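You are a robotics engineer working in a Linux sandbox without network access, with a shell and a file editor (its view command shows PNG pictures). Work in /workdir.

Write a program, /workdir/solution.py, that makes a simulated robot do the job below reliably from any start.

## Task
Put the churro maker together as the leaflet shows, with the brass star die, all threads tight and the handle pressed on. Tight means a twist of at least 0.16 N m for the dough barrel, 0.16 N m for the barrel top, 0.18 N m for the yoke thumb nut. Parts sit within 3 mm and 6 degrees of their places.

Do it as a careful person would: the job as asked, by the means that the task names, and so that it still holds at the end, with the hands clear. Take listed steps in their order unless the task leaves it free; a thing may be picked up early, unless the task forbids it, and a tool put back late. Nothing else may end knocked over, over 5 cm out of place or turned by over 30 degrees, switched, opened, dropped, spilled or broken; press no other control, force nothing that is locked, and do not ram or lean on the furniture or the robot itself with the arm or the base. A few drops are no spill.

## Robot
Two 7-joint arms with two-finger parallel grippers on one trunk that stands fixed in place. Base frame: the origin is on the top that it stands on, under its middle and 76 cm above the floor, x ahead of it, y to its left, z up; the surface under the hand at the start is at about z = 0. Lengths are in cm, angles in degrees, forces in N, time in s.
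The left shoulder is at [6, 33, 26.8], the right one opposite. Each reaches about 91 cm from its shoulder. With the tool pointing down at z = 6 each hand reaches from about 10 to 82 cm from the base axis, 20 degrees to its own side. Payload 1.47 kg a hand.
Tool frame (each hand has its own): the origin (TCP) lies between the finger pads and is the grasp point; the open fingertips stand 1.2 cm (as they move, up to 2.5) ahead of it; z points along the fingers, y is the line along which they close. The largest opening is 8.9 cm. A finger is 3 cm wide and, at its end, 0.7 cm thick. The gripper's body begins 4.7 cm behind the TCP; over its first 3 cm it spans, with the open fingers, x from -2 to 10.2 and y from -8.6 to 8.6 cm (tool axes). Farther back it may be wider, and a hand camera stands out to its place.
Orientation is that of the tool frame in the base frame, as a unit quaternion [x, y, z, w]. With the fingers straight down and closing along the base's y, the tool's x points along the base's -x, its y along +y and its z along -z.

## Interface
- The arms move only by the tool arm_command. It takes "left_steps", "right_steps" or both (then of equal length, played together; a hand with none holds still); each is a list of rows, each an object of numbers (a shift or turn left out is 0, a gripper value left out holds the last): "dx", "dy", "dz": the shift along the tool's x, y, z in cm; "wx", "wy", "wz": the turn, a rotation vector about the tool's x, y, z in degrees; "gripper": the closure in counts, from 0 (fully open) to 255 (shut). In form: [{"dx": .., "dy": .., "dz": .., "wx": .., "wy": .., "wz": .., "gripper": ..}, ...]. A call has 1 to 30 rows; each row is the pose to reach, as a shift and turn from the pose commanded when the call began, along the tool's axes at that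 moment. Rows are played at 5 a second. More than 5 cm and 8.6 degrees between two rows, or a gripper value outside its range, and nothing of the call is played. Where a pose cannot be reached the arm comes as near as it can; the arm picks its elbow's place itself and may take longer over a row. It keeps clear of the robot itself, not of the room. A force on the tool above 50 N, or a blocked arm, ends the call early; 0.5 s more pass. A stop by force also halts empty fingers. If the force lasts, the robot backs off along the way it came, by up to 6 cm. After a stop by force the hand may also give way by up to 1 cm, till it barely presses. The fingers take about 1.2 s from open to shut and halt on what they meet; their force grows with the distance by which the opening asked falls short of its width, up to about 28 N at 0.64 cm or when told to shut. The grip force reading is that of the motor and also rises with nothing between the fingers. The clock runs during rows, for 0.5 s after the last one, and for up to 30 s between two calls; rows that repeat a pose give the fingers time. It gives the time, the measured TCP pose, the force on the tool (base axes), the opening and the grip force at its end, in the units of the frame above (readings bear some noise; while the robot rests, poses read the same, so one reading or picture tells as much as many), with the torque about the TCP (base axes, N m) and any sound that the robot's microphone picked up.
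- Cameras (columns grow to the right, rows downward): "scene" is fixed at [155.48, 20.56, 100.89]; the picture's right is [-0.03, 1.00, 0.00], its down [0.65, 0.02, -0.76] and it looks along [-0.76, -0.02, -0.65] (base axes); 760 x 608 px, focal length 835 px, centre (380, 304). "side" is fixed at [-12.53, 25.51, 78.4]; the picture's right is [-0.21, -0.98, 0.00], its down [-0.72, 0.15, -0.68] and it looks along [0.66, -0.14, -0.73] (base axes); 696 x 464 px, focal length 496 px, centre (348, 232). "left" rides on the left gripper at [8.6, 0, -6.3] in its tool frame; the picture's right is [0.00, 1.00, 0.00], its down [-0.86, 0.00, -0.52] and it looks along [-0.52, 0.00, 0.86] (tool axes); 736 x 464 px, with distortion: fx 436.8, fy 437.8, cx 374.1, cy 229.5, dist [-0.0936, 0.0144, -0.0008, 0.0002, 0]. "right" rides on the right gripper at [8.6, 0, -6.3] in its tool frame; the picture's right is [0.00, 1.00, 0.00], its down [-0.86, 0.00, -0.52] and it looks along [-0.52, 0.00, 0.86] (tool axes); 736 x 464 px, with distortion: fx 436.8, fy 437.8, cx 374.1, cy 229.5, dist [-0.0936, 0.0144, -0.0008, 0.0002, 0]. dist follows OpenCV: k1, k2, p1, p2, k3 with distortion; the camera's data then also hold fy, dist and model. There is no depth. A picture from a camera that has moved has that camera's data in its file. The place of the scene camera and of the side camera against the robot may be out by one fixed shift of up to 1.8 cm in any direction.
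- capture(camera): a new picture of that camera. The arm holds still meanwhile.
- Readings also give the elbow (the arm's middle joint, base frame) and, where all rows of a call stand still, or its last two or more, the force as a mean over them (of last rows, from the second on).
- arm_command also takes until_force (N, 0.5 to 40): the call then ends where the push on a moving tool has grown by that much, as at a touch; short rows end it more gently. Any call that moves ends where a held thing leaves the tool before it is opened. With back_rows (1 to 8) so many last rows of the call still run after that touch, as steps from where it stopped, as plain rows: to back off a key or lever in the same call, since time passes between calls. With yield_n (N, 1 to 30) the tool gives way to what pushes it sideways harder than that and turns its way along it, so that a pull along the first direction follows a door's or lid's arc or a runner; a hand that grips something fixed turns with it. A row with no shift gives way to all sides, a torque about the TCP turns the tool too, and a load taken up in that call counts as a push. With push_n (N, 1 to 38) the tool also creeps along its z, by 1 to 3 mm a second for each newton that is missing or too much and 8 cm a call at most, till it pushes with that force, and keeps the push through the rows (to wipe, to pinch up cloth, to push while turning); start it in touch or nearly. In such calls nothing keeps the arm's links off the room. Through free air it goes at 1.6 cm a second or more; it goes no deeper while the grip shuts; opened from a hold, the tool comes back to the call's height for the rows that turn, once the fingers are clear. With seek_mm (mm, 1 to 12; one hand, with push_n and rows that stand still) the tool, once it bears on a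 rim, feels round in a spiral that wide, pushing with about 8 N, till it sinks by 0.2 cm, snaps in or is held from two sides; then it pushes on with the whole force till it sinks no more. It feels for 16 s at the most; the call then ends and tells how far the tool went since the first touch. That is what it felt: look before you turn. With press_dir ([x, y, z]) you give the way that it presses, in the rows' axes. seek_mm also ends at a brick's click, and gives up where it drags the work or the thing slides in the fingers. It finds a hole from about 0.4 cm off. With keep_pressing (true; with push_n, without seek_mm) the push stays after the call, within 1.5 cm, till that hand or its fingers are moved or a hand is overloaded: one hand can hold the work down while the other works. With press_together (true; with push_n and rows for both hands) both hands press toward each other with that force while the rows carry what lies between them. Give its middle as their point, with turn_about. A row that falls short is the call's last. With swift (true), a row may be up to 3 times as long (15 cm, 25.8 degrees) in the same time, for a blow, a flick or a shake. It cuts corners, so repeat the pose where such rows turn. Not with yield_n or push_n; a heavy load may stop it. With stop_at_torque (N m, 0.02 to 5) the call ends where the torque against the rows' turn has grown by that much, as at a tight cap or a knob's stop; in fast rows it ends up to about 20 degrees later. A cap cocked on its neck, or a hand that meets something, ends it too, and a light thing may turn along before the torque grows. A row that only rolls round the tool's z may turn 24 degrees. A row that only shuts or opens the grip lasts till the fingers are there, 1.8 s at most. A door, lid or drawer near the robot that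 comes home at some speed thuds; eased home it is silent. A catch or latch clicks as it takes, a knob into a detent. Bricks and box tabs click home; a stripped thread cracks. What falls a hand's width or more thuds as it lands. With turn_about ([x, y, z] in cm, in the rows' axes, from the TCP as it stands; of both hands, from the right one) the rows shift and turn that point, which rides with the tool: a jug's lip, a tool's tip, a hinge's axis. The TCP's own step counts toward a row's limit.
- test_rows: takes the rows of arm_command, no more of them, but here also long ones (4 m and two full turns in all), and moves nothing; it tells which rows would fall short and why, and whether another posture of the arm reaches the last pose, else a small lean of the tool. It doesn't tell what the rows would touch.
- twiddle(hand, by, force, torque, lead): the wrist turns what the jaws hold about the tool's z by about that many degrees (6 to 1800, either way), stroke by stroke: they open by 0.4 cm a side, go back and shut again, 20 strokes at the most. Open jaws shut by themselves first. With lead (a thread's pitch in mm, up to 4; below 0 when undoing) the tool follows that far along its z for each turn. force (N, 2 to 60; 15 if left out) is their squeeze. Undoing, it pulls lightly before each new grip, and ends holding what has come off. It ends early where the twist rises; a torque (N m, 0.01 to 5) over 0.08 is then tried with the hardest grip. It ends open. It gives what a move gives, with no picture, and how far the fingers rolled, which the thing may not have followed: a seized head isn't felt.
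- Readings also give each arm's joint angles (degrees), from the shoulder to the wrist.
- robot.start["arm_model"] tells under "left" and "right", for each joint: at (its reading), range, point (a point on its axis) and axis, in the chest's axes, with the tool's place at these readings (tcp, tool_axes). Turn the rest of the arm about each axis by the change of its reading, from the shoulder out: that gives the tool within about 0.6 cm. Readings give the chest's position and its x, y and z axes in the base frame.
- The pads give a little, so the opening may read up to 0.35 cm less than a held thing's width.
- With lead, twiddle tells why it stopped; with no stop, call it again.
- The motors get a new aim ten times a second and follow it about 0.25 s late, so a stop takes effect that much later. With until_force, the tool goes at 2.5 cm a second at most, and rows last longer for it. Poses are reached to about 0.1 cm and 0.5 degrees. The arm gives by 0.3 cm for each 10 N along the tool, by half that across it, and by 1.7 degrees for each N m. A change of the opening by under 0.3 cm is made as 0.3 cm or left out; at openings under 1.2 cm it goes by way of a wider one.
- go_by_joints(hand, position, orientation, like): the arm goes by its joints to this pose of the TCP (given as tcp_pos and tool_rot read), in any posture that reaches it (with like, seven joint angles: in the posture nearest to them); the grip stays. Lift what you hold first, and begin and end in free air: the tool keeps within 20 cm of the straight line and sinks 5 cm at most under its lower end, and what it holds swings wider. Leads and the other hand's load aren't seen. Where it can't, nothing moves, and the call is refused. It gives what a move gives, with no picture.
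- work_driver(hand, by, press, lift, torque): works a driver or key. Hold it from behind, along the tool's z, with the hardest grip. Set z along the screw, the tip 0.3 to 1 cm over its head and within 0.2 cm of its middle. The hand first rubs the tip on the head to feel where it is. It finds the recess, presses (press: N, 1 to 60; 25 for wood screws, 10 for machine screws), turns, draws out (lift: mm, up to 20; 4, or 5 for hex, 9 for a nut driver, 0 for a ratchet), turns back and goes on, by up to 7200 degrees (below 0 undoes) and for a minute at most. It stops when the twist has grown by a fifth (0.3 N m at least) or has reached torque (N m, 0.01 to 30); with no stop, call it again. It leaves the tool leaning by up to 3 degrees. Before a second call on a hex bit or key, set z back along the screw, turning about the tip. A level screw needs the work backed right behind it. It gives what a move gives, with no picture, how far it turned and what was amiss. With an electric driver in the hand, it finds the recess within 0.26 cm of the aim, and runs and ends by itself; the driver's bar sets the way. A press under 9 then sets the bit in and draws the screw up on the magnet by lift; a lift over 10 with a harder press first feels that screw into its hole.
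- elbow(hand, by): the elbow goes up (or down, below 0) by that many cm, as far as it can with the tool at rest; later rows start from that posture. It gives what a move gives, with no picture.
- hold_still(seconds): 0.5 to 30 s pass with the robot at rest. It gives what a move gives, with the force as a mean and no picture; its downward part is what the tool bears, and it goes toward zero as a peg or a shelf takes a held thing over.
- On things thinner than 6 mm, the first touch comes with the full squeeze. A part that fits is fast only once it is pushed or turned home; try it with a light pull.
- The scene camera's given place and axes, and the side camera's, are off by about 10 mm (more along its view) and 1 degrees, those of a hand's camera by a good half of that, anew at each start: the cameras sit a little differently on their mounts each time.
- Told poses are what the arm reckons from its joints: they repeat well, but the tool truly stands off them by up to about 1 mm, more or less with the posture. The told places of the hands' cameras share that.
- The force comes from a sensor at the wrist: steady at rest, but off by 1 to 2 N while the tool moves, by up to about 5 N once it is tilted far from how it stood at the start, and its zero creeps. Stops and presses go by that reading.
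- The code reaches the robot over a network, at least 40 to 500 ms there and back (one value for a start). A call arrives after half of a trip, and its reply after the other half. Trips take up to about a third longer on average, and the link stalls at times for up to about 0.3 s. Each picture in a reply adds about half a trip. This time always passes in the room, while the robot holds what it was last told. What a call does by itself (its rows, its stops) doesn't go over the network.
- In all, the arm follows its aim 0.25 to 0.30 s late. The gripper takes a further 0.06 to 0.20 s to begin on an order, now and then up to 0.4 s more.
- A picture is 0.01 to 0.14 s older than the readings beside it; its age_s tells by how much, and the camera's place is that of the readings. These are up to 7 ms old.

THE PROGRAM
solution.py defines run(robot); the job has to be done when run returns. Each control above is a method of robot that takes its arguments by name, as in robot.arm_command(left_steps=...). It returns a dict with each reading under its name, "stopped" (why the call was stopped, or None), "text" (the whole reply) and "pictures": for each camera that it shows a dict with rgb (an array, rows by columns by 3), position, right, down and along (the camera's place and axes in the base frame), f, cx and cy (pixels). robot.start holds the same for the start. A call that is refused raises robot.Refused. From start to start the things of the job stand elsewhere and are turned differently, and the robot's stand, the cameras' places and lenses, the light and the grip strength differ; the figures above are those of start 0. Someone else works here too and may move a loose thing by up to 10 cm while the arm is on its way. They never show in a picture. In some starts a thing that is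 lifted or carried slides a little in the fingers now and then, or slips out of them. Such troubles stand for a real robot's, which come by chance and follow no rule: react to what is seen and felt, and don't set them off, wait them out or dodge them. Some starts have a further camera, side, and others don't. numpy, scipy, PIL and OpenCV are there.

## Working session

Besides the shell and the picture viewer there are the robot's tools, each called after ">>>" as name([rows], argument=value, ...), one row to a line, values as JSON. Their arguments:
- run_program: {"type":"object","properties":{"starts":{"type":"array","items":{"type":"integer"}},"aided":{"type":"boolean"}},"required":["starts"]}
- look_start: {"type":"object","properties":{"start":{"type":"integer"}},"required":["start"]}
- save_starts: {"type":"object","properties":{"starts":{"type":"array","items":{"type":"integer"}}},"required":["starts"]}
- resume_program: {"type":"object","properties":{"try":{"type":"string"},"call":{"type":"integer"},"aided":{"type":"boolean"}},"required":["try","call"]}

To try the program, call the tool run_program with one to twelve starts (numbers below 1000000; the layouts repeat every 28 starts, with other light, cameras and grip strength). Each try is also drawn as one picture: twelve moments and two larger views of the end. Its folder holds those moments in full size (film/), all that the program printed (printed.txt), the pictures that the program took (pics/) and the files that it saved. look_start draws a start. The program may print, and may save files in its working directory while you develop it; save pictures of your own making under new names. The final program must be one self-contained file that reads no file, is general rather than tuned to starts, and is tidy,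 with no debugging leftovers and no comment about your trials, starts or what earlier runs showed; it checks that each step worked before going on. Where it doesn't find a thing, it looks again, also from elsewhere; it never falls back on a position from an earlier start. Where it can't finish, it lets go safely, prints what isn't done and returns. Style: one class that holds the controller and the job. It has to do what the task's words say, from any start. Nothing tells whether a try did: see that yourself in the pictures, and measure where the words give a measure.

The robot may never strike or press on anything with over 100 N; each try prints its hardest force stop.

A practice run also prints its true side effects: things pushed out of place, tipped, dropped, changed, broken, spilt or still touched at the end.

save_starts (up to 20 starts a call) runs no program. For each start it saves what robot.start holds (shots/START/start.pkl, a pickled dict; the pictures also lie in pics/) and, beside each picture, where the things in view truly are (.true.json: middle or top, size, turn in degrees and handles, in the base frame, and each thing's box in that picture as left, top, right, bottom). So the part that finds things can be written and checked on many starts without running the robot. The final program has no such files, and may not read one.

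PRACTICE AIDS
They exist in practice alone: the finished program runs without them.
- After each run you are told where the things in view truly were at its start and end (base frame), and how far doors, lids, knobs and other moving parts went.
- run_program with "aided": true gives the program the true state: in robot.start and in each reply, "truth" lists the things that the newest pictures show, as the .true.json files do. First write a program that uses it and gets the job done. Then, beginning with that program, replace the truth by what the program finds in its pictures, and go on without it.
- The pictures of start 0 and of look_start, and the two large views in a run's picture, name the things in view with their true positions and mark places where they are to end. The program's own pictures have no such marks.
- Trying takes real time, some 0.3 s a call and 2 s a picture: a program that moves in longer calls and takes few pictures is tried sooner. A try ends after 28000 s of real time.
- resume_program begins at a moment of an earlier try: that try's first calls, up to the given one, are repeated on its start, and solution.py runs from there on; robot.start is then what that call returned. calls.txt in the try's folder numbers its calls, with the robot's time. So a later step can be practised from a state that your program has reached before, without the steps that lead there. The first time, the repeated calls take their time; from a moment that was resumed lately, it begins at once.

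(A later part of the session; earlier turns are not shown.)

```bash
cd /workdir && cat src/f_motion.py src/g_survey.py
```

```text
# ---------------------------------------------------------------- the controller and the job

HANDS = ("left", "right")
PARKED = {"left": 35, "right": -60}    # where an idle arm faces
TABLE = make_solid(boxes=[box((-200, 200), (-200, 200), (-50, 0), DARK)], step=50)
POLE = make_solid([tube(0, 5.5, 0, 8, DARK), tube(0, 2.5, 8, 100, DARK, -1)],
                  [box((-12, 8), (-4, 4), (8, 13), DARK)], step=5)
ARM_FOOT = make_solid([tube(0, 6.5, 0, 1.5, WHITE), tube(0, 5.0, 1.5, 19, WHITE)], step=5)
IDLE_ARM = make_solid([tube(0, 10, 19, 40, WHITE)], [box((-18, 42), (-9, 9), (38, 85), WHITE)], step=10)
UNSEEN_HEIGHT = 26.0    # nothing on the table stands taller than the leaflet
LIFT = 2.5
PRESS = 40    # N, for the handle
ATTEMPTS = 14
# Where to feel for a seat, as shifts between the fingers (x) and across them (y), where it is less sure.
PROBES = np.array(sorted(disc(0 * Z, 0.2, 0.06), key=lambda probe: norm(probe * [1.7, 1, 0]))[:17])


class ChurroAssembler:
    def __init__(self, robot):
        self.robot = robot
        self.state = robot.start
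        chest = np.array(robot.start["chest position"])
        self.arms = {hand: make_arm(robot.start["arm_model"][hand], chest) for hand in HANDS}
        self.mounts = {}
        self.hand = "left"
        self.things = []
        self.fixtures = [(POLE, np.eye(4))] + [(ARM_FOOT, shift(arm.point[0] * FLAT)) for arm in self.arms.values()]
        self.stand = None
        self.held = None
        self.way_back = None
        self.sounds = []
        self.unseen_height = UNSEEN_HEIGHT

    # ------------------------------------------------------------ readings and plain moves

    @property
    def other_hand(self):
        return HANDS[self.hand == HANDS[0]]

    @property
    def arm(self):
        return self.arms[self.hand]

    @property
    def tool(self):
        pose = shift(self.reading("tcp_pos"))
        pose[:3, :3] = Rotation.from_quat(self.reading("tool_rot")).as_matrix()
        return pose

    def reading(self, name):
        return np.array(self.state[f"{self.hand}_{name}"], float)

    def command(self, control, **arguments):
        """Calls a control and tells why it stopped early, if it did."""
        self.state = getattr(self.robot, control)(**arguments)
        stopped = self.state["stopped"] or ""
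        self.sounds += [line for line in self.state["text"].splitlines() if "heard" in line]
        if self.held and ("left the tool" in stopped or self.reading("opening") < self.held.opening - 0.35):
            self.note_slip()
        return stopped

    def note_slip(self):
        held, thing = self.held, self.held.thing
        thing.pose = fallen(thing.kind.solid, self.tool @ held.pose, self.obstacles())
        thing.lost, self.held = True, None
        raise RuntimeError(f"the {thing.kind.name} slipped out of the fingers")

    def play(self, rows, **options):
        return self.command("arm_command", **{f"{self.hand}_steps": rows}, **options)

    def glide(self, target, step=2.0, opening=None, **options):
        """Moves the tool along a straight line, step cm to the row."""
        while True:
            change = inverse(self.tool) @ target
            values = np.r_[change[:3, 3], turn_of(change)]
            count = int(max(norm(values[:3]) / step, norm(values[3:]) / 7)) + 1
            rows = [make_row(values * (i + 1) / count, opening) for i in range(count)]
            stopped = self.play(rows[:30], **options)
            if stopped or count <= 30:
                return stopped

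    def set_opening(self, opening):
        self.play([make_row(opening=opening)])

    def look(self):
        """A view from the working hand's camera, once that has come to rest."""
        expected = (self.tool @ CAMERA)[:3, 3]
        for _ in range(3):
            picture = self.robot.capture(camera=self.hand)["pictures"][self.hand]
            if norm(picture["position"] - expected) < 0.3:
                break
            self.command("hold_still", seconds=0.5)
            expected = np.array(picture["position"])
        fingers = [(finger_solid(self.reading("opening")), self.tool)]
        if self.held:
            fingers.append((self.held.thing.kind.solid, self.tool @ self.held.pose))
        return make_view(picture, self.mounts.get(self.hand), fingers)

    # ------------------------------------------------------------ ways that keep clear

    def obstacles(self, without=None):
        parked = shift(self.arms[self.other_hand].point[0] * FLAT) @ turn(PARKED[self.other_hand] * Z)
        return [(TABLE, shift(self.unseen_height * Z)), (IDLE_ARM, parked)] + self.solids(without)

    def solids(self, without=None):
        """The things that rest somewhere known, as (solid, pose) pairs."""
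        return self.fixtures + [(thing.kind.hull, thing.pose) for thing in self.things
                                if not (thing is without or thing.lost or self.held and thing is self.held.thing)]

    def gaps(self, joints):
        """The room left around the arm, its hand and what that holds, in each of these postures."""
        riders = [gripper_balls(round(float(self.reading("opening")), 1))]
        if self.held:
            riders.append(np.insert(apply(self.held.pose, self.held.thing.kind.solid.filling), 3, 0.2, axis=1))
        return clearance(*body_balls(self.arm, joints, riders), self.obstacles())

    def ease_of(self, tools, room):
        """Postures for tool poses, and a cost for each that is endless where it can't be taken."""
        joints, usable = solve(self.arm, tools)
        usable[usable] = self.gaps(joints[usable]) > room
        return joints, np.where(usable, awkwardness(joints), np.inf)

    def raised(self, tool, heights):
        """Postures above a tool pose, drawn in toward the shoulder or out from it where they must be."""
        inward = unit((self.arm.point[0] - tool[:3, 3]) * FLAT)
        draws = (0, 2, -2, 5, -5, 9, -9, 14)
        poses = [shift(max(z - tool[2, 3], 0) * Z + draw * inward) @ tool for z, draw in product(heights, draws)]
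        joints, reached = solve(self.arm, np.array(poses))
        return [each[ok][0] if ok.any() else None
                for each, ok in zip(joints.reshape(len(heights), -1, 7), reached.reshape(len(heights), -1))]

    def ways(self, ends):
        """Chains of postures between two tool poses: straight, ever higher, then turning somewhere aside."""
        yield []
        heights = np.arange(ends[:, 2, 3].min() + 3, 46, 3.5)
        ups, downs = (self.raised(end, heights) for end in ends)
        for up, down in zip(ups, downs):
            yield from ([up], [down], [up, down])
        middle = ends[:, :3, 3].mean(0)
        for hub in sorted(disc(middle, 24, 8), key=lambda point: norm(point - middle)):
            for z, up, down in list(zip(heights, ups, downs))[::2]:
                turning, reached = solve(self.arm, np.array([shift(hub + z * Z - end[:3, 3]) @ end for end in ends]))
                if reached.all():
                    yield [up, *turning, down]

    def way_to(self, goal):
        """The first chain of postures to goal that keeps well clear of everything, or else the clearest."""
        start = self.reading("joint angles")
        ends = forward(self.arm, np.array([start, goal]))[0]
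        end_gaps = self.gaps(np.array([start, goal]))
        best, most = None, 0.6
        for way in (via + [goal] for via in self.ways(ends) if all(posture is not None for posture in via)):
            if most > 1.7 or best and len(way) > 3 >= len(best):
                break
            joints = np.vstack([np.linspace(a, b, int((abs(b - a) / JOINT_STEP).max()) + 2)
                                for a, b in zip([start] + way, way)])
            places = forward(self.arm, joints)[0][:, None, :3, 3]
            gaps = self.gaps(joints)
            excused = (end_gaps - 0.15 + 0.1 * norm(places - ends[:, :3, 3])).min(1)    # the ends may be tight
            room = gaps[gaps < excused].min(initial=np.inf)
            if room > most:
                best, most = way, room
        if best is None:
            raise RuntimeError("there is no clear way")
        return best

    def swing(self, goal, splits=2):
        start = self.reading("joint angles")
        if abs(goal - start).max() < 0.5:
            return
        tool = forward(self.arm, goal[None])[0][0]
        try:
            stopped = self.command("go_by_joints", hand=self.hand, position=tool[:3, 3].tolist(), like=goal.tolist(),
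                                   orientation=Rotation.from_matrix(tool[:3, :3]).as_quat().tolist())
        except self.robot.Refused:
            if not splits:
                raise RuntimeError("the arm refused a move") from None
            self.swing((start + goal) / 2, splits - 1)
            return self.swing(goal, splits - 1)
        if stopped:
            raise RuntimeError(f"a move was stopped: {stopped}")

    def travel(self, target):
        joints, reached = solve(self.arm, target[None])
        if not reached[0]:
            raise RuntimeError("a pose is out of reach")
        for posture in self.way_to(joints[0]):
            self.swing(posture)

    def travel_to_any(self, tools, costs):
        """Goes to the cheapest of these tool poses to which a way is clear; tells which that was."""
        for index in np.argsort(costs)[:min(np.isfinite(costs).sum(), 6)]:
            try:
                way = self.way_to(solve(self.arm, tools[[index]])[0][0])
            except RuntimeError:
                continue
            for posture in way:
                self.swing(posture)
            return index
        return None

    def effort(self, joints):
        """A cost for the way to each posture."""
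        return (abs(joints - self.reading("joint angles")) / JOINT_STEP).max(1) / 60

    def park(self):
        """Takes the working hand up and aside."""
        facing = turn(PARKED[self.hand] * Z)
        roll = turn(np.clip(self.reading("joint angles")[6], -140, 140) * self.arm.axis[0, 2] * Z)
        self.travel(shift(self.arm.point[0] * FLAT) @ facing @ shift([30, 0, 40]) @ POINT_DOWN @ roll)

    def use_hand(self, hand):
        if hand != self.hand:
            self.park()
            self.hand = hand
        if hand not in self.mounts:
            self.calibrate_closely(self.calibrate())


    # ------------------------------------------------------------ finding the things

    def add_thing(self, name, pose, lost=False):
        self.things.append(Record(kind=KINDS[name], pose=pose, lost=lost, fitted=False, fast=False, misses=[],
                                  troubles=dict.fromkeys(HANDS, 0)))
        return self.things[-1]

    def named(self, name):
        return [thing for thing in self.things if thing.kind.name == name]

    def circle(self, point, away):
        """Views of a point from about that far away, with the hand rolled to three sides."""
        facing = shift(point) @ turn(heading(point - self.arm.point[0]) * Z)
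        rolls = np.array([-115, 0, 115]) * (1 if self.reading("joint angles")[6] * self.arm.axis[0, 2] < 0 else -1)
        choices = np.array(list(product((0, 4, 9, 16, 24), (0, 15, 30, 45, -15, -30), (0, -30, 30))))
        views = []
        for roll in rolls:
            tools = np.array([facing @ turn(-lean * Y) @ shift((away + more) * Z) @ POINT_DOWN @ turn((roll + off) * Z)
                              for more, lean, off in choices])
            costs = self.ease_of(tools, 1.5)[1] + abs(choices) @ [0.06, 0.02, 0.005]
            if self.travel_to_any(tools, costs) is not None:
                views.append(self.look())
        return views

    def scout(self, points, most):
        """Looks at points on the table from above till each has been seen from two places."""
        middle = points.mean(0)
        offsets = np.linspace(-0.7, 0.7, 5) * max(norm(points - middle).max(), 16)
        tools = np.array([shift([middle[0] + x, middle[1] + y, 32]) @ turn(a * Z) @ turn(-lean * Y) @ POINT_DOWN
                          for x, y, a, lean in product(offsets, offsets, range(0, 360, 40), (10, 28))])
        joints, costs = self.ease_of(tools, 2)
        eyes = (tools @ CAMERA)[:, :3, 3]
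        x, y, depth = apply(inverse(tools @ CAMERA), points).transpose(2, 0, 1)
        steep = unit(eyes[:, None] - points)[..., 2]
        worth = (abs(x) < 0.75 * depth) * (y > -0.46 * depth) * (y < 0.22 * depth) * ramp(steep, 0.5, 0.85)
        views, wanted = [], np.full(len(points), 2.0)
        while len(views) < most and (len(views) < 3 or wanted.mean() > 0.25):
            gain = np.minimum(worth, wanted) @ (1 + wanted)
            best = self.travel_to_any(tools, 0.2 * (costs + self.effort(joints)) - gain / (gain.max() + 1))
            if best is None:
                break
            views.append(self.look())
            wanted = np.maximum(wanted - worth[best], 0)
            costs[norm(eyes - eyes[best]) < 9] = np.inf
        return views

    def calibrate(self):
        """Finds how the hand's camera truly sits, by rolling it about the line of sight to the stand."""
        mount = self.mounts[self.hand] = np.eye(4)
        for away in (30, 36):
            views, poses = [], []
            for view in self.circle(self.stand.pose[:3, 3], away):
                found = search(self.stand.kind, [view], self.stand.pose[:3, 3], 14, tries=2, blur=1.5)
                if found and found[0][0] > 0.2:
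                    views.append(view)
                    poses.append(found[0][1])
            if len(views) > 1:
                self.move(self.stand, fit_mount(mount, views, poses))
            if len(views) > 2 and score(STAND, self.stand.pose, views, self.solids(self.stand)) > LIKELY:
                return views
        del self.mounts[self.hand]
        raise RuntimeError("the stand isn't found")

    def calibrate_closely(self, views, away=14):
        """Adds nearer views of the stand, which tell a shift of the camera from a turn."""
        views += self.circle(self.stand.pose[:3, 3], away)
        self.move(self.stand, refine(STAND, self.stand.pose, views, LEVEL, (12, 8, 5, 3, 2, 2, 2),
                                     self.solids(self.stand), self.mounts[self.hand]))

    def find_stand(self, overviews):
        """Goes to see each place where the fixed cameras may show the stand, and corrects their places."""
        self.stand = self.add_thing("stand", np.eye(4))
        fits = [(*fit, view) for view in overviews
                for fit in search(self.stand.kind, [view], 45 * X, 70, tries=5, blur=1.5)]
        for _, self.stand.pose, _ in sorted(fits, key=lambda fit: -fit[0]):
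            with suppress(RuntimeError):
                views = self.calibrate()
                for _, pose, view in fits:
                    if norm((self.stand.pose - pose)[:3, 3]) < self.stand.kind.size:
                        view.told = shift((self.stand.pose - pose)[:3, 3]) @ view.told
                return views
        raise RuntimeError("the stand isn't found")

    def find_leaflet(self, overviews, views):
        fits = []
        for group in [[view] for view in overviews] + [views]:
            for sureness, pose in search(KINDS["leaflet"], group, self.stand.pose[:3, 3], 75, tries=6, blur=2)[:1]:
                pose = refine(LEAFLET, pose, views, LEVEL, (25, 18, 12, 8, 5, 3, 3, 2))
                fits.append((sureness + score(LEAFLET, pose, views, doubt=0.1), pose))
        sureness, pose = max(fits, key=lambda fit: fit[0], default=(0, None))
        if sureness > LIKELY:
            self.add_thing("leaflet", pose)
            self.unseen_height = BOARD_TOP + PLUNGER.height

    def find_holders(self, views):
        for board, (solid, place, covers), *signs in product(self.named("board"), HOLDERS, (-1, 1), (-1, 1)):
            pose = board.pose @ shift([*np.multiply(place, signs), BOARD_TOP])
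            covered = any(norm((thing.pose - pose)[:2, 3]) < 0.8 for thing in self.things if thing.kind.name in covers)
            chosen = best_views(views, pose[:3, 3], solid.radius, 4)
            if covered or best_fit(solid, [(pose, [0.1, 0.1, 0.03, 0.1, 0.1, 0.1])], chosen, self.solids())[0] > SURE:
                self.fixtures.append((solid, pose))

    def survey(self):
        """Finds the stand, the leaflet, the boards and all parts."""
        for self.hand in HANDS:
            self.glide(shift(max(36 - self.tool[2, 3], 0) * Z) @ self.tool, 3.0)
        for self.hand in HANDS[::-1]:
            self.park()
        overviews = [make_view(self.robot.capture(camera=camera)["pictures"][camera])
                     for camera in self.robot.start["pictures"] if camera not in HANDS]
        views = self.find_stand(overviews)
        middle = self.stand.pose[:3, 3]
        views += self.scout(disc(middle, 42, 6), 3)
        self.find_leaflet(overviews, views)
        for _, pose in search(KINDS["board"], views + overviews, middle, 50, tries=6, wanted=2, blur=1.5)[:2]:
            around = np.array(list(product(np.linspace(-16, 16, 7), np.linspace(-23, 23, 9), [1])))
            views += self.scout(apply(pose, around), 4)
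        self.calibrate_closely(views, 21)
        for sureness, pose in search(KINDS["board"], views, middle, 50, tries=6, wanted=2)[:2]:
            if sureness > LIKELY:
                self.add_thing("board", pose)
        for name in list(KINDS)[3:]:
            count = max(sum(step.name == name for step in STEPS), 1)
            found = search(KINDS[name], views, middle, 58, self.solids(), wanted=count)
            for sureness, pose in (found + [(0, self.stand.pose)] * count)[:count]:
                self.add_thing(name, pose, lost=sureness < 0.25)
        self.find_holders(views)
        self.unseen_height = 0.0
        for thing in self.things:
            if thing.lost:
                self.seek(thing, 60)
        self.calibrate_closely(views[:3] + views[-3:])

    def move(self, thing, pose):
        """Notes a thing's new pose; the stand takes along what is on it."""
        riders = [other for other in self.things if thing is self.stand and self.is_on_stand(other)]
        change = pose @ inverse(thing.pose)
        for rider in riders:
            rider.pose = change @ rider.pose
        thing.pose, thing.lost = pose, False

    def is_on_stand(self, thing):
        return (abs(inverse(self.stand.pose) @ thing.pose)[:2, 3] < [9, 6.5]).all() and not thing.lost

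    def refit_stand(self, views):
        """Corrects the stand's pose by the views, if they show it about where it was."""
        sureness, pose = best_fit(STAND, [(self.stand.pose, [0.3, 0.3, 0.01, 0.03, 0.03, 2])], views,
                                  self.solids(self.stand))
        if sureness > LIKELY:
            self.move(self.stand, shift(pose[:3, 3] * FLAT) @ turn(heading(pose[:, 0]) * Z))
        return sureness > LIKELY

    def search_near(self, thing, views, span, tries):
        """The best fit of a thing around where it was last: on the table, or on any level of the stand."""
        kind, middle, screens = thing.kind, apply(thing.pose, thing.kind.spot), self.solids(thing)
        turns = kind.usual + kind.unusual
        found = search(kind, views, middle, span, screens, turns, tries)
        if thing is not self.stand and norm((thing.pose - self.stand.pose)[:2, 3]) < span + 5:
            for floor in {round(apply(thing.pose, kind.solid.cloud)[:, 2].min(), 1), *STAND_FLOORS}:
                if all(sureness < SURE for sureness, _ in found):
                    raised = Record(**{**vars(kind), "floors": [floor]})
                    found += search(raised, views, self.stand.pose[:3, 3], 11, screens, turns, 2)
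        return max(found, key=lambda fit: fit[0], default=(0, thing.pose))

    def seek(self, thing, span):
        """Looks for a lost thing within span of where it was last."""
        self.unseen_height = 2 * thing.kind.solid.radius
        try:
            self.glide(shift(max(self.unseen_height + 4 - self.tool[2, 3], 0) * Z) @ self.tool)
            views = self.scout(disc(thing.pose[:3, 3], span, span / 6), span // 5)
        finally:
            self.unseen_height = 0.0
        sureness, pose = self.search_near(thing, views, span, span // 2)
        if sureness > 0.25:
            self.move(thing, pose)

    def inspect(self, thing):
        """Measures a thing's pose from close by, and tells whether it is there."""
        solid = thing.kind.solid
        centre = apply(thing.pose, solid.centre)
        top = apply(thing.pose, solid.cloud)[:, 2].max()
        views = self.circle(centre * FLAT + max(top - 3, centre[2]) * Z, 9 + min(solid.radius, 5))
        if self.is_on_stand(thing):
            self.refit_stand(views)
        screens = self.solids(thing)
        guesses = [(pose, thing.kind.slack) for pose in (thing.pose, self.search_near(thing, views, 11, 3)[1])]
        sureness, pose = best_fit(solid, guesses, views, screens)
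        if tilt_of(pose) < 10:
            guesses = [(levelled(pose, solid.centre), [1, 1, 0.3, 0.01, 0.01, 5]), (pose, thing.kind.slack)]
            sureness, pose = best_fit(solid, guesses, views, screens)
        thing.lost = sureness < LIKELY
        if not thing.lost:
            self.move(thing, pose)
            self.check_neighbours(thing, views)
        return not thing.lost

    def check_neighbours(self, thing, views):
        """Follows loose things close by that no longer lie where they were."""
        for other in self.things:
            near = norm((other.pose - thing.pose)[:2, 3]) < 22
            if near and other is not thing and other.kind.slack is LOOSE and not other.fitted:
                if best_fit(other.kind.solid, [(other.pose, LEVEL)], views, self.solids(other))[0] < LIKELY:
                    sureness, pose = self.search_near(other, views, 11, 1)
                    if sureness > 0.4:
                        self.move(other, pose)

    def locate(self, thing):
        """Finds a thing's exact pose, searching ever more widely if it isn't where it was."""
        if not self.held:
            self.set_opening(FULL_OPENING)
        if self.inspect(thing):
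            return
        for span in (16, 35, 60):
            self.seek(thing, span)
            if not thing.lost and self.inspect(thing):
                return
        raise LookupError(f"the {thing.kind.name} isn't found")
```

```bash
cd /workdir && cat src/h_carry.py
```

```text
    # ------------------------------------------------------------ choosing a grasp

    def grasp_costs(self, thing, pose, rise):
        """What it costs to have each grasp on a part in this pose, and to lift it by rise."""
        name = thing.kind.name
        tools, usable = pose @ grasps_of(name)[0], np.isfinite(grasps_of(name)[1])
        lean, slant = 180 - tilt_of(tools), abs(90 - angle_between(tools[..., :3, 1], Z))
        costs = np.where(usable & (lean < 62) & (slant < 28), 0.7 * (lean / 45) ** 2 + lean / 150 + slant / 30, np.inf)
        obstacles = self.obstacles(thing)
        tried = np.isfinite(costs).any(2)
        middle, reach = tools[:, :, 0][tried], np.zeros(tried.shape)
        for stop in (middle @ shift(1.2 * Z), middle @ shift(-7 * Z), shift((rise + 1) * Z) @ middle):
            joints, reached = solve(self.arm, stop)
            gaps = clearance(*body_balls(self.arm, joints, []), obstacles)
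            reach[tried] += np.where(reached & (gaps > 0.5), awkwardness(joints) / 4 + ramp(gaps, 3, 0) / 4, np.inf)
        joints, reached = solve(self.arm, shift(15 * Z) @ middle)
        reach[tried] += 2.5 * (reached & (self.gaps(joints) < 1))    # no room to come from above
        costs += reach[:, :, None]
        for grip, tool, cost in zip(BANDS[name], tools, costs):
            wide, shut = gripper_balls(grip.width + SPARE), gripper_balls(grip.width)
            body = wide[wide[:, 3] > 1] + [0, 0, 0, 0.5]
            balls = np.vstack([wide[wide[:, 3] <= 1], shut[shut[:, 2] > 1.5], body, body - [0, 0, 5, 0]])
            tried = np.isfinite(cost)
            gaps = clearance(apply(tool[tried], balls[:, :3]), balls[:, 3], obstacles)
            cost[tried] += np.where(gaps < -0.06, np.inf, 0.8 * ramp(gaps, 0.35, -0.05) ** 2)
        return costs

    def free_spots(self, thing, count=3):
        """Clear, flat places for a part that suit the left arm, the handiest first."""
        points = disc(self.stand.pose[:3, 3], 45, 1.5)
        foot = norm(thing.kind.solid.cloud[:, :2]).max() + 1
        boards = [(BOARD, board.pose) for board in self.named("board")]
        supports = [pose[:2, 3] for _, pose in self.solids(thing)]
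        usable = Delaunay(supports).find_simplex(points[:, :2]) >= 0    # the table is under all of these
        for _, pose in boards:
            beyond = (abs(apply(inverse(pose), points)[:, :2]) - BOARD.boxes[0, 3:5]).max(1)
            usable = np.where(beyond < -foot - 1, True, usable & (beyond > foot))
            points[beyond < 0, 2] = BOARD_TOP
        others = [pair for pair in self.solids(thing) if pair[0] is not BOARD]
        room = clearance(points[:, None] + [[0, 0, 1], [0, 0, 8]], foot, others)
        away = norm((points - self.arms["left"].point[0]) * FLAT)
        costs = np.where(usable & (room > 0.5), norm(points - thing.pose[:3, 3]) / 40 - room / 4
                         + 2 * ramp(abs(away - 50), 10, 22) - 0.5 * points[:, 2], np.inf)
        spots = []
        while len(spots) < count and np.isfinite(costs).any():
            spots.append(points[costs.argmin()])
            costs[norm(points - spots[-1]) < 9] = np.inf
        return spots

    def goals_for(self, thing, step):
        """Where a part may be taken, in order of cost: to its seat, or to where it can be gripped anew."""
        yield Record(pose=self.seat(step, (step.rest + step.inside) / 2), cost=0.0, is_seat=True)
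        spots, headings = self.free_spots(thing), (0,) if step.is_round else (0, 45, 90, 135)
        for tilt, cost in ((0, 1.5), (90, 3.0))[:1 if tilt_of(thing.pose) < 70 else 2]:
            for spot, a in product(spots, (0, 60, 120, 180, 240, 300) if tilt else headings):
                yield Record(pose=rest_pose(thing.kind.solid, turn(a * Z) @ turn(tilt * Y), spot), cost=cost,
                             is_seat=False)

    def plan(self, thing, step):
        """The best hand, grasp and goal for a part."""
        grasps, grasp_costs = grasps_of(step.name)
        folds = SPINS if step.is_round else 2    # how many spins look alike
        shape = grasp_costs.shape[:3] + (folds, -1)
        best = Record(cost=np.inf)
        for hand in HANDS:
            handicap = 1.2 * (hand == "right") + 0.3 * thing.troubles[hand]
            if handicap >= best.cost:
                break
            planner = copy(self)
            planner.hand = hand
            taking = handicap + grasp_costs + planner.grasp_costs(thing, thing.pose, LIFT)
            for miss in thing.misses:
                taking += 0.7 * (abs(thing.pose @ grasps - miss).max((-1, -2)) < 0.45)
            for goal in self.goals_for(thing, step):
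                if taking.min() + goal.cost >= best.cost:
                    break
                putting = planner.grasp_costs(thing, goal.pose, step.hover - step.rest if goal.is_seat else LIFT)
                putting = putting.reshape(shape)
                if goal.is_seat:
                    seating = grasp_costs.reshape(shape) + putting.min(3, keepdims=True)
                elif tilt_of(goal.pose) > 45:
                    goal.cost += min((putting + seating).min(), 7)
                costs = goal.cost + taking.reshape(shape) + putting.min(3, keepdims=True)
                if costs.min() < best.cost:
                    *index, fold, spin = np.unravel_index(costs.argmin(), costs.shape)
                    last_fold = putting[tuple(index)][:, spin].argmin()
                    best = Record(cost=costs.min(), hand=hand, grip=BANDS[step.name][index[0]], goal=goal,
                                  grasp=grasps.reshape(-1, 4, 4)[costs.argmin()],
                                  spin=turn((last_fold - fold) * 360 / folds * Z))
        if np.isinf(best.cost):
            raise LookupError(f"the {step.name} can't be gripped where it lies")
        return best

    # ------------------------------------------------------------ taking and putting

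    def seat(self, step, height):
        return self.stand.pose @ shift([step.x, 0, height])

    def feel_to(self, target, step=0.15, force=4):
        """Moves slowly toward a tool pose till the hand meets something; tells how far short it stays."""
        self.glide(target, step, until_force=force)
        return norm((target - self.tool)[:3, 3])

    def reach_for(self, thing, grasp, grip):
        """Brings the open fingers around a part, after a last look at it."""
        solid, back = thing.kind.solid, standoff(thing.kind.solid, grasp)
        self.travel(thing.pose @ grasp @ back)
        sureness, pose = best_fit(solid, [(thing.pose, [0.08, 0.08, 0.01, 0.02, 0.02, 1])], [self.look()],
                                  self.solids(thing))
        if sureness < 0.12:
            raise RuntimeError(f"the {thing.kind.name} isn't where it was")
        thing.pose = pose
        self.glide(pose @ grasp @ back @ shift(Z), 0.3, grip.width + SPARE)
        self.way_back = pose @ grasp @ back
        if self.feel_to(pose @ grasp, 0.35) > 0.25:
            thing.misses.append(pose @ grasp)
            raise RuntimeError(f"the fingers met something on the way to the {thing.kind.name}")

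    def shut_on(self, grip):
        """Shuts the fingers, and tells whether they hold something of the right width."""
        self.set_opening(grip.width - 1)
        return abs(self.reading("opening") - grip.width + 0.1) < 0.4

    def pick(self, thing, step, plan):
        grip = plan.grip
        self.reach_for(thing, plan.grasp, grip)
        if not self.shut_on(grip):
            thing.misses.append(self.tool)
            raise RuntimeError(f"the fingers didn't get the {step.name}")
        rise = max(step.hover - thing.pose[2, 3], LIFT) if norm((thing.pose - self.seat(step, 0))[:2, 3]) < 1 else LIFT
        self.held = Record(thing=thing, grip=grip, pose=inverse(self.tool) @ thing.pose, opening=self.reading("opening"))
        self.way_back, thing.fast = None, False
        if self.glide(shift(rise * Z) @ self.tool, 0.5, until_force=15):
            self.release()
            raise RuntimeError(f"the {step.name} is caught on something")

    def check_held(self):
        """Looks at the part in the fingers, and gives that view."""
        view = self.look()
        if not self.refit_held(view):
            raise RuntimeError(f"the {self.held.thing.kind.name} has turned in the fingers")
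        return view

    def refit_held(self, view):
        """Measures how the part sits in the fingers, where it may have slid; tells whether it is seen."""
        solid, pose = self.held.thing.kind.solid, self.held.pose
        local = copy(view)
        local.told, local.fingers = inverse(self.tool) @ view.told, [(view.fingers[0][0], np.eye(4))]
        down = -self.tool[2, :3]
        slid = [shift(slide * down) @ turned(pose, swing * Y, 1.5 * Z)
                for slide, swing in ((0, 0), (0.35, 0), (0.7, 0), (0, 8), (0, -8), (0.35, 8), (0.35, -8))]
        guesses = [(pose, [0.1, 0.05, 0.02, 0.2, 0.5, 2])] + [(each, [0.5, 0.05, 0.5, 0.5, 10, 5]) for each in slid]
        _, pose = best_fit(solid, guesses, [local], favour=1.12)
        seen = agreement(solid, pose, local, blur=1.5)[1] > LIKELY    # by its edges alone: it may glare
        if seen:
            self.held.pose = pose
        return seen

    def release(self):
        held, self.held = self.held, None
        held.thing.pose = self.tool @ held.pose
        self.way_back = self.tool @ standoff(held.thing.kind.solid, inverse(held.pose))
        self.back_off(held.grip.width + SPARE)

    def back_off(self, opening):
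        self.set_opening(opening)
        if self.way_back is not None:
            self.glide(self.way_back, 1.0)
        self.way_back = None

    def put_down(self, pose):
        """Sets the held part down in this pose."""
        self.travel(shift(LIFT * Z) @ pose @ inverse(self.held.pose))
        self.refit_held(self.look())
        target = pose @ inverse(self.held.pose)
        self.glide(shift((LIFT - 0.5) * Z) @ target)
        self.feel_to(shift(-1.2 * Z) @ target, force=3)
        self.release()

    def line_up(self, step, spin):
        """Holds the part over its seat and measures both; gives the seat's pose as seen from there."""
        hover = self.seat(step, step.hover) @ spin @ inverse(self.held.pose)
        self.travel(hover)
        views = [self.check_held()]
        asides = np.array([apply(turn(a * Z), 6 * X) + Z for a in range(0, 360, 30)])
        tools = np.array([shift(aside) @ hover for aside in asides])
        mouth = disc(self.seat(step, 0)[:3, 3], 2.5, 0.8) + (step.hover - 1.5) * Z
        costs = 0.1 * self.ease_of(tools, 1.0)[1] - [sees(views[0], mouth - aside).mean() for aside in asides]
        if self.travel_to_any(tools, costs) is not None:
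            views.append(self.look())
        if not self.refit_stand(views):
            self.locate(self.stand)
        seat, mate = self.seat(step, 0), self.named(step.mate)[0]
        if mate is not self.stand:
            pose = refine(mate.kind.solid, mate.pose, views, [0.1, 0.1, 0.01, 0.02, 0.02, 0.5], (6, 4, 3, 2, 2),
                          self.solids(mate))
            seat[:2, 3] = apply(pose, mate.kind.solid.height * Z)[:2]
        return seat @ spin

    def insert(self, step, spin):
        """Lowers the held part onto its mate; where it only bears on the rim, it feels around."""
        for _ in range(2):
            seat = self.line_up(step, spin)
            self.travel(shift(step.hover * Z) @ seat @ inverse(self.held.pose))
            self.check_held()
            aim = seat @ inverse(self.held.pose)
            height = step.hover - 0.2
            for probe in apply(turn(heading(aim[:, 1]) * Z), PROBES):
                self.glide(shift(probe + height * Z) @ aim)
                for _ in range(3):
                    short = self.feel_to(shift(probe + (step.rest - 0.2) * Z) @ aim)
                    sunk, height = height - (step.rest - 0.2 + short), step.rest - 0.2 + short
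                    if height < step.inside:
                        return True
                    if sunk < 0.5 or height > step.hover - 1.3:
                        break
                height += 0.25
                self.glide(shift(probe + height * Z) @ aim)
            self.glide(shift((step.hover - height) * Z) @ self.tool, 0.5, until_force=15)
        return False

    def carry(self, thing, step):
        """Takes a part to its seat, or to where it can be gripped better."""
        plan = self.plan(thing, step)
        if plan.hand != self.hand:
            self.use_hand(plan.hand)
            self.locate(thing)
            plan = self.plan(thing, step)
            self.use_hand(plan.hand)
        self.pick(thing, step, plan)
        if not plan.goal.is_seat:
            return self.put_down(plan.goal.pose @ plan.spin)
        self.sounds.clear()
        if not self.insert(step, plan.spin):
            raise RuntimeError(f"the {step.name} didn't go onto the {step.mate}")
        if step.name == "handle" and not self.has_snapped():
            self.feel_to(shift(-1.0 * Z) @ self.tool, 0.1, PRESS)
        thing.fast = step.name == "handle" and self.has_snapped()
        self.release()

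    def has_snapped(self):
        return any("snap" in sound or "click" in sound for sound in self.sounds)

    def lay_aside(self):
        """Puts the held part down on a free spot, as upright as the arm can."""
        thing, grasp = self.held.thing, inverse(self.held.pose)
        as_held = self.tool @ self.held.pose
        as_held[:3, 3] = 0
        for rest in (np.eye(4), as_held):
            poses = np.array([rest_pose(thing.kind.solid, turn(a * Z) @ rest, spot)
                              for spot, a in product(self.free_spots(thing, 5), range(0, 360, 20))]).reshape(-1, 4, 4)
            joints, costs = self.ease_of(shift(Z) @ poses @ grasp, 0.6)
            if np.isfinite(costs).any():
                return self.put_down(poses[np.argmin(costs + self.effort(joints))])
        raise RuntimeError(f"there is no room to put the {thing.kind.name} down")

    def recover(self):
        """Leaves the hand empty and clear of the things."""
        with suppress(RuntimeError):
            if self.held:
                self.lay_aside()
        with suppress(RuntimeError):
            if self.held:
                self.feel_to(shift(-self.tool[2, 3] * Z) @ self.tool, 0.25)
                self.release()
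        self.back_off(min(self.reading("opening") + 1 + SPARE, FULL_OPENING))

    # ------------------------------------------------------------ making fast

    def widest_stroke(self, thing, grasp, grip):
        """The spin of a grasp from which the hand can turn a part farthest, and how far that is."""
        joints, reached = solve(self.arm, np.array([thing.pose @ turn(a * Z) @ grasp for a in (0, 90)]))
        if not reached.any():
            return np.eye(4), 0
        sweep = np.tile(joints[reached][0], (15, 1))
        sweep[:, 6] = np.linspace(-157.5, 157.5, 15) * self.arm.axis[0, 2]
        clear = clearance(*body_balls(self.arm, sweep, [gripper_balls(grip.width + SPARE)]), self.obstacles(thing)) > 0.3
        lengths = [np.cumprod(clear[first:]).sum() - 1 for first in range(len(clear))]
        first = forward(self.arm, sweep)[0][np.argmax(lengths)]
        return turn(heading((inverse(thing.pose) @ first)[:, 0]) * Z), max(lengths) // 2 * 45

    def twist(self, angle, pace, pitch=0.0, **options):
        """Rolls the hand about its axis, pace degrees to the row, following a thread of this pitch."""
        angles = np.linspace(0, angle, int(np.ceil(abs(angle) / pace)) + 1)[1:]
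        return self.play([make_row([0, 0, pitch * a / 360, 0, 0, a]) for a in angles], **options)

    def is_tight(self, step, idle):
        """Turns on in small steps till the steady twist is well above what the step asks for."""
        for _ in range(10):
            self.twist(2, 1)
            if self.reading("torque")[2] - idle > step.tight + 0.07:
                return True
        return False

    def screw(self, thing, step):
        """Screws a part down stroke by stroke, slowly at the last, till it is tight."""
        grip = BANDS[step.name][0]
        height = (inverse(self.stand.pose) @ thing.pose)[2, 3]
        tips = max(grip.bottom + 0.4, grip.top - 2) - (height - step.seat)
        grasp = shift((tips + tip_ahead(grip.width)) * Z) @ POINT_DOWN
        thing.pose = levelled(thing.pose)
        spin, stroke = self.widest_stroke(thing, grasp, grip)
        if stroke < 90:
            self.use_hand(self.other_hand)
            raise RuntimeError(f"one hand has no room to turn the {step.name}")
        self.reach_for(thing, spin @ grasp, grip)
        start, idle = self.tool, self.reading("torque")[2]
        first = self.reading("joint angles")[6]
        thread = THREAD_LENGTH if height > step.rest - 0.12 else height - step.seat - 0.1
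        easy = thread / step.pitch * 360 - 135
        for done in range(0, int(THREAD_LENGTH / step.pitch * 360) + 540, stroke):
            if not self.shut_on(grip):
                raise RuntimeError(f"the fingers didn't get the {step.name}")
            angle = 0
            while angle < stroke - 3 and not thing.fast:
                pace = 22.5 if easy - done - angle > 20 else 4.5
                way = min(stroke - angle, 30 * pace, easy - done - angle if pace > 5 else stroke)
                if self.twist(way, pace, step.pitch, stop_at_torque=0.12):
                    easy = 0
                    if abs(self.reading("joint angles")[6] - first) > stroke - 20:
                        break
                    thing.fast = self.is_tight(step, idle)
                angle = max(abs(self.reading("joint angles")[6] - first), angle + 5)
            self.set_opening(grip.width + SPARE)
            if thing.fast:
                thing.pose[2, 3], self.way_back[:3, :3] = step.seat, self.tool[:3, :3]
                return self.back_off(grip.width + SPARE)
            self.twist(-abs(self.reading("joint angles")[6] - first), 23)
            if norm((self.tool - start)[:3, 3]) > 0.25:
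                self.glide(start)
        self.back_off(grip.width + SPARE)
        self.locate(thing)
        if (inverse(self.stand.pose) @ thing.pose)[2, 3] > step.rest - 0.15:
            self.carry(thing, step)

    def centre_on(self, thing, step):
        """Pinches the die's rim from two sides, which nudges the equally wide gasket around its boss."""
        die, grip = self.named(step.mate)[0], BANDS[step.mate][0]
        grasp = shift((grip.top - 0.35 + tip_ahead(grip.width)) * Z) @ POINT_DOWN
        across = heading((inverse(die.pose) @ self.stand.pose)[:, 0])
        for side in (-40, 40):
            grasps = np.array([turn((across + side + half) * Z) @ grasp for half in (0, 180)])
            joints, costs = self.ease_of(shift(5 * Z) @ die.pose @ grasps, 0.5)
            self.reach_for(die, grasps[np.argmin(costs + self.effort(joints))], grip)
            self.shut_on(grip)
            self.back_off(grip.width + SPARE)
        thing.fast = True

    def press_on(self, thing, _):
        """Presses the handle home with the shut fingertips."""
        middle = shift(apply(thing.pose, (HANDLE.height + tip_ahead(0)) * Z))
        tools = np.array([middle @ turn((heading(thing.pose[:, 0]) + a) * Z) @ POINT_DOWN for a in (0, 180)])
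        target = tools[self.ease_of(shift(2 * Z) @ tools, 0.5)[1].argmin()]
        self.set_opening(0)
        self.travel(shift(2 * Z) @ target)
        self.way_back = self.tool
        self.sounds.clear()
        pressed = self.glide(shift(-1.8 * Z) @ target, 0.1, until_force=PRESS)
        thing.fast = bool(pressed) or self.has_snapped()
        self.back_off(0)

    # ------------------------------------------------------------ the job

    def sits(self, thing, step, height, slack=1.0):
        """Whether a part is over its seat, upright and no higher than this."""
        error = inverse(self.seat(step, height)) @ thing.pose
        aligned = step.is_round or abs(wrap(heading(error[:, 0]), 180)) < 4
        return aligned and -1 < error[2, 3] < 0.2 and max(norm(error[:2, 3]) / 0.25, tilt_of(error) / 4.5) < slack

    def do_step(self, step):
        """Works on a part, looking afresh after each action, till it is seen in its place and fast."""
        thing = min((each for each in self.named(step.name) if not each.fitted),
                    key=lambda each: (each.lost, norm((each.pose - self.seat(step, 0))[:3, 3])))
        fasten = self.screw if step.pitch else {"gasket": self.centre_on, "handle": self.press_on}.get(step.name)
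        is_gasket = step.name == "gasket"
        for _ in range(ATTEMPTS):
            try:
                if not (self.is_on_stand(thing) or thing.lost):
                    with suppress(LookupError):
                        self.use_hand(self.plan(thing, step).hand)
                self.locate(thing)
                if (thing.fast or not fasten) and self.sits(thing, step, step.seat + 0.05):
                    thing.pose, thing.fitted = shift((step.seat - thing.pose[2, 3]) * Z) @ levelled(thing.pose), True
                    return
                if thing.fast and not is_gasket:
                    raise LookupError(f"the {step.name} is fast, but not in its place")
                if fasten and not thing.fast and self.sits(thing, step, step.rest + 0.15, 1 + is_gasket):
                    fasten(thing, step)
                else:
                    self.carry(thing, step)
            except RuntimeError as trouble:
                print(f"Trying again: {trouble}.")
                thing.troubles[self.hand] += 1
                self.recover()
        raise LookupError(f"the {step.name} didn't get into its place")

    def run(self):
        steps = list(STEPS)
        try:
            self.survey()
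            while steps:
                self.do_step(steps[0])
                print(f"The {steps.pop(0).name} is in place.")
        except (RuntimeError, LookupError, self.robot.Refused) as trouble:
            print(f"Giving up: {trouble}. Not fitted: {', '.join(step.name for step in steps)}.")
            self.recover()
        with suppress(RuntimeError):
            self.park()


def run(robot):
    ChurroAssembler(robot).run()
```

```bash
cd /workdir && cat dev/mock.py dev/mk.py dev/m.py dev/rec.py dev/trace.py dev/sum.sh dev/lg.sh; ls runs | tail -32 | tr '\n' ' '; ls /tmp/*.pkl | wc -l
```

```text
from u import *
class Mock:
    class Refused(Exception): pass
    def __init__(s,n):
        s.start=start(n); s.start['truth']=truth(n); s.arms={h:make_arm(s.start['arm_model'][h],np.array([0,0,26.8])) for h in HANDS}
        s.q={h:np.array(s.start[h+'_joint angles']) for h in HANDS}; s.w={h:8.88 for h in HANDS}; s.T={h:forward(s.arms[h],s.q[h][None])[0][0] for h in HANDS}; s.clock=0
    def reply(s,stopped=None,text=''):
        o=dict(stopped=stopped,text=text,clock=s.clock,pictures={})
        for h in HANDS:
            o.update({h+'_tcp_pos':s.T[h][:3,3].round(2).tolist(),h+'_tool_rot':Rotation.from_matrix(s.T[h][:3,:3]).as_quat().tolist(),h+'_joint angles':s.q[h].round(1).tolist(),h+'_opening':round(s.w[h],2),h+'_finger_force':0,h+'_contact_force':[0,0,0],h+'_torque':[0,0,0]})
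        return o
    def go_by_joints(s,hand,position,orientation,like):
        s.clock+=1+(abs(np.array(like)-s.q[hand])).max()/50; s.q[hand]=np.array(like); s.T[hand]=forward(s.arms[hand],s.q[hand][None])[0][0]; return s.reply()
    def hold_still(s,seconds): return s.reply()
    def arm_command(s,left_steps=None,right_steps=None,**k):
        h,rows=('left',left_steps) if left_steps else('right',right_steps); r=rows[-1]; s.clock+=.8+.2*len(rows); assert len(rows)<=30
        s.T[h]=s.T[h]@shift([r.get(a,0) for a in('dx','dy','dz')])@turn(np.array([r.get(a,0) for a in('wx','wy','wz')]))
        q,ok=solve(s.arms[h],s.T[h][None]); s.q[h]=q[0]
        if not ok[0] and abs(q[0,6])<166: print('   mock: rows out of reach',s.T[h][:3,3])
        for r in rows:
            if 'gripper' in r: s.w[h]=8.9*(1-r['gripper']/255)
        return s.reply()
    def capture(s,camera):
        p=dict(s.start['pictures'][camera])
        if camera in HANDS: E=s.T[camera]@CAMERA; p.update(right=E[:3,0],down=E[:3,1],along=E[:3,2],position=E[:3,3])
        return dict(pictures={camera:p},text='')
import sys; sys.argv=['m']
src=open('dev/m.py').read(); i=src.index('for s in L:'); sys.path.insert(0,'dev'); exec(src[:i])
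def mk(s):
    r=M2(s%28); r.width=0; c=A(r); c.unseen_height=0.; c.mounts['left']=np.eye(4); T=things_of(s)
    for n,p in T[0]: c.add_thing(n,p)
    c.stand=c.things[0]; c.fixtures=T[1]
    for c.hand in HANDS[::-1]: c.park()
    return c
out=[]
from mock import *
import traceback
C=pickle.load(open('dev/cal.pkl','rb'))
def things_of(s):
    f=f'dev/th{s}.pkl'
    if not os.path.exists(f):
        V,T,M=load(f'009_start{s}',C[s][0]); S=V[0]; V=[v for v in V if v.hand=='left']
        c=ChurroAssembler(Mock(s%28)); c.robot.capture=lambda camera:dict(pictures=unpack(records(f'009_start{s}')[5][2])['pictures']); c.robot.start['pictures'].pop('side',0)
        def circle(p,a):
            for v in V: v.mount=c.mounts['left']
            return V[:3] if a>25 else V[-3:]
        c.circle=circle; c.scout=lambda p,m:V[3:-3] if m==3 else []
        t0=time.time(); c.survey(); print(s,'survey',round(time.time()-t0),'holders',len(c.fixtures)-3,[round(10*norm(near_truth(T,t.kind.name,t.pose)[1])) for t in c.things])
        pickle.dump(([(t.kind.name,t.pose) for t in c.things],c.fixtures),open(f,'wb'))
    return pickle.load(open(f,'rb'))
L={s:things_of(s) for s in map(int,sys.argv[1:])}
sol.best_fit=lambda so,g,v,scr=(),**k:(.6,g[0][0]); sol.refine=lambda so,p,*a,**k:p; sol.search=lambda *a,**k:[]; sol.agreement=lambda *a,**k:(1,1,1)
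class M2(Mock):
    def reply(s,*a):
        o=Mock.reply(s,*a)
        for h in HANDS:
            o[h+'_opening']=max(o[h+'_opening'],s.width); o[h+'_torque']=[0,0,.3*(s.w[h]<s.width)]
        return o
    def arm_command(s,**k):
        o=Mock.arm_command(s,**k)
        if 'stop_at_torque' in k and (k.get('left_steps') or k['right_steps'])[0]['wz']<5: o['stopped']='torque'
        return o
class A(ChurroAssembler):
    def calibrate(c): c.mounts[c.hand]=np.eye(4)
    def calibrate_closely(c,v): pass
    def survey(c): pass
    def put_down(c,p): t=c.held.thing; super().put_down(p); t.pose=p
    def has_snapped(c): return c.held.thing.kind.name=='handle'
    def do_step(c,st): c.robot.width=BANDS[st.name][0].width; super().do_step(st)
    def pick(c,t,st,r):
        c.robot.width=r.grip.width; out.append(f'{st.name[-6:]}:{r.hand[0]}{r.cost:.1f} {180-tilt_of(r.grasp):.0f}/{180-tilt_of(t.pose@r.grasp):.0f}{"" if r.goal.is_seat else "*"}'); super().pick(t,st,r)
sol.print=lambda t:'in place' in t or out.append(t[:90])
for s in L:
    out=[]; r=M2(s%28); r.width=0; c=A(r); c.unseen_height=0.; c.mounts['left']=np.eye(4); t0=time.time()
    for n,p in L[s][0]: c.add_thing(n,p)
    c.stand=c.things[0]; c.fixtures=L[s][1]
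    for c.hand in HANDS[::-1]: c.park()
    c.run(); print(s,f'sim{r.clock:.0f} cpu{time.time()-t0:.0f}',' | '.join(out[:18]))


# ======================= DEV HARNESS (not part of the program)
import pickle as _pk, sys as _sys, time as _time, traceback as _tb
class Recorder:
    def __init__(s,robot):
        s.robot=robot; s.start=robot.start; s.Refused=robot.Refused; s.log=[('start',{},s.pack(robot.start))]; s.truth={}; s.upd(robot.start); s.t0=_time.time(); s.clock=0; s.part=0; s.size=0; s.n=0
    def upd(s,o):
        T={}
        for t in o.get('truth') or []: T.setdefault(t['name'],[]).append(t)
        s.truth.update(T)
    def pack(s,o):
        o=dict(o); o['pictures']={k:dict(p,rgb=cv2.imencode('.png',np.ascontiguousarray(p['rgb']))[1]) for k,p in (o.get('pictures') or {}).items()}; return o
    def __getattr__(s,name):
        def call(**k):
            s.n+=1
            try: o=getattr(s.robot,name)(**k)
            except s.Refused as e: s.log.append((name,k,str(e))); print(f'  #{s.n} REFUSED',name,e); raise
            s.log.append((name,k,s.pack(o))); s.upd(o); s.clock=o.get('clock',s.clock)
            if name=='capture':
                s.size+=1; print(f'  #{s.n} capture',k['camera'])
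                if s.size>=35: s.save()
            else:
                h=k.get('hand') or ('left' if 'left_steps' in k else 'right'); heard=[l for l in o['text'].split('\n') if 'heard' in l or 'short' in l]
                print(f"  #{s.n} {name[:3]} {h[0]} t{s.clock:.0f} p{o[h+'_tcp_pos']} q{[round(a) for a in o[h+'_joint angles']]} F{o[h+'_contact_force']} Tz{o[h+'_torque'][2]} w{o[h+'_opening']}/{o[h+'_finger_force']}".replace(', ',','),(o['stopped'] or '')[:32],*heard)
            return o
        return call
    def save(s):
        _pk.dump(s.log,open(f'rec{s.part:02d}.pkl','wb')); s.log=[]; s.part+=1; s.size=0
def recorded(fn):
    def run(robot):
        np.set_printoptions(precision=2,suppress=True,linewidth=190)
        out=_sys.stdout; _sys.stdout=open('log.txt','w',buffering=1); r=Recorder(robot)
        try: fn(r)
        except Exception: _tb.print_exc(file=_sys.stdout)
        finally:
            r.save(); print('END sim',round(r.clock),'real',round(_time.time()-r.t0),'cpu',round(_time.process_time()),'calls',r.n); _sys.stdout.close(); _sys.stdout=out
            print(''.join([l[:130] for l in open('log.txt') if l[0] not in ' @X' and 'in place' not in l][-2:]))
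    return run
_TN={'stand':'churro maker stand','leaflet':'churro maker leaflet','plain die':'plain die','drip saucer':'drip saucer','yoke':'two-armed yoke','thumb nut':'yoke thumb nut','star die':'star die','gasket':'die gasket','barrel':'dough barrel','plunger':'dough plunger','barrel top':'barrel top','handle':'cross handle','board':' board'}
def _err(c,kind,pose):
    L=[t for n,l in c.robot.truth.items() if n.endswith(_TN[kind.name]) for t in l]; p=apply(pose,kind.solid.centre); s=f'{kind.name} at{p} tilt{tilt_of(pose):.1f}'
    if c.stand and norm((pose-c.stand.pose)[:2,3])<10: s+=f' rel{(inverse(c.stand.pose)@pose)[:3,3]}'
    if not L: return s
    t=min(L,key=lambda t:norm(p-t['centre'])); return s+f" err{p-t['centre']} ttilt{t['tilt']}"
_S=[]
def _hook():
    C=ChurroAssembler; G=globals()
    def wrapm(name,after):
        f=getattr(C,name)
        def g(c,*a,**k):
            n=len(_S); r=f(c,*a,**k); t=after(c,r,*a)
            print(f'@{c.robot.n} t{c.robot.clock:.0f} {name}:',t,np.array(_S[n:][:12]))
            c.robot.log.append(('state',dict(what=name,n=c.robot.n,hand=c.hand,mounts={h:m.copy() for h,m in c.mounts.items()},held=c.held and(c.held.thing.kind.name,c.held.pose.copy()),fixtures=[([h[0] for h in HOLDERS].index(s) if False else next(i for i,h in enumerate(HOLDERS) if h[0] is s),p) for s,p in c.fixtures[3:]],things=[dict(vars(t),kind=t.kind.name,pose=t.pose.copy()) for t in c.things]),''))
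            return r
        setattr(C,name,g)
    def wrapf(name,get):
        f=G[name]
        def g(*a,**k): r=f(*a,**k); _S.append(get(r)); return r
        G[name]=g
    wrapf('best_fit',lambda r:r[0]); wrapf('search',lambda r:r[0][0] if r else -1)
    wrapm('survey',lambda c,r:f'fix{len(c.fixtures)-3} '+''.join(f'\n S {_err(c,t.kind,t.pose)} {"LOST"*bool(t.lost)}' for t in c.things)+f'\n S {np.array(_S[-42:-24])}')
    wrapm('calibrate_closely',lambda c,r,*v:f'{c.mounts[c.hand][:3,3]} {turn_of(c.mounts[c.hand])} '+_err(c,c.stand.kind,c.stand.pose))
    wrapm('inspect',lambda c,r,t:_err(c,t.kind,t.pose)+' LOST'*(not r))
    wrapm('seek',lambda c,r,t,s:f'{s} '+_err(c,t.kind,t.pose)+' LOST'*bool(t.lost))
    wrapm('plan',lambda c,r,t,s:f'{r.hand} cost{r.cost:.2f} lean{180-tilt_of(r.grasp):.0f}/{180-tilt_of(t.pose@r.grasp):.0f} g{r.grasp[:3,3]} {"seat" if r.goal.is_seat else r.goal.pose[:3,3]}')
    wrapm('reach_for',lambda c,r,t,*a:_err(c,t.kind,t.pose))
    wrapm('refit_held',lambda c,r,v:f'{c.held.pose[:3,3]} ax{np.degrees(c.held.pose[:2,2])} '+_err(c,c.held.thing.kind,c.tool@c.held.pose))
    wrapm('line_up',lambda c,r,s,*a:f'seat{r[:2,3]} off{(r-c.seat(s,0))[:2,3]}')
    wrapm('insert',lambda c,r,s,*a:f'{r} z{(c.tool@c.held.pose)[2,3]:.2f}')
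    wrapm('screw',lambda c,r,t,s:t.fast); wrapm('press_on',lambda c,r,t,s:t.fast); wrapm('centre_on',lambda c,r,t,s:''); wrapm('put_down',lambda c,r,p:''); wrapm('recover',lambda c,r:''); wrapm('do_step',lambda c,r,s:'')
_hook()
run=recorded(run)
#!/bin/bash
for d in /workdir/runs/$1*; do echo -n "${d##*start}: "; awk '{ if (match($0,/^ *[#@][0-9]+/)) n=substr($1,2)+0 } /^Trying|^Giving|^Traceback|REFUSED/{ s=$0; sub(/Trying again: (the )?/,"",s); sub(/ out of the fingers/,"",s); sub(/Not fitted.*/,"",s); if (s!=l) printf "%d %s ",n,substr(s,1,60); else printf "+ "; l=s } /heard/{ s=$0; sub(/.*heard: /,"",s); printf "(%d %s) ",n,substr(s,1,5) } /put_down:/{printf "%d down ",n} /LOST/&&!/^ S/{printf "%d LOST ",n} /insert: False/{printf "%d NOINS ",n} /screw: False/{printf "%d NOSCREW ",n} /press_on/{printf "%d press ",n}' $d/log.txt; echo; done
#!/bin/bash
# lg.sh run from to [c]: compact log between call numbers; c = with calls
awk -v a=$2 -v b=$3 -v c=$4 '{ if (match($0,/^ *[#@][0-9]+/)) {n=substr($1,2)+0}; if (n>=a && n<=b && (c || $1!~/^#/) && $0!~/capture|^ S|^  *0\./) print }' /workdir/runs/$1/log.txt | sed -E 's/ +/ /g; s/\[ /[/g; s/ \]/]/g; s/\(left hand\)|\(right hand\)//; s/ q\[[^]]*\]//; s/ \[\]$//; s/([^0-9])0\./\1./g; s/ t[0-9]+ / /; s/stopped in//' | cut -c1-150 | sed -E "s/ at\[[^]]*\]//; s/ tilt.0 / /; s/ ttilt0//; s/refit_held/held/" | grep -vE "do_step|recover|reach_for|in place" | uniq -f1
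007_start20 008_start13 008_start39 009_start29 009_start31 009_start32 009_start37 009_start40 009_start44 009_start45 009_start49 009_start50 009_start55 010_start30 010_start31 010_start39 010_start48 011_start31 012_start31 013_start31 014_start31 015_start31 016_start56 016_start57 016_start59 016_start60 016_start63 016_start65 016_start68 016_start72 016_start73 016_start80 83
```

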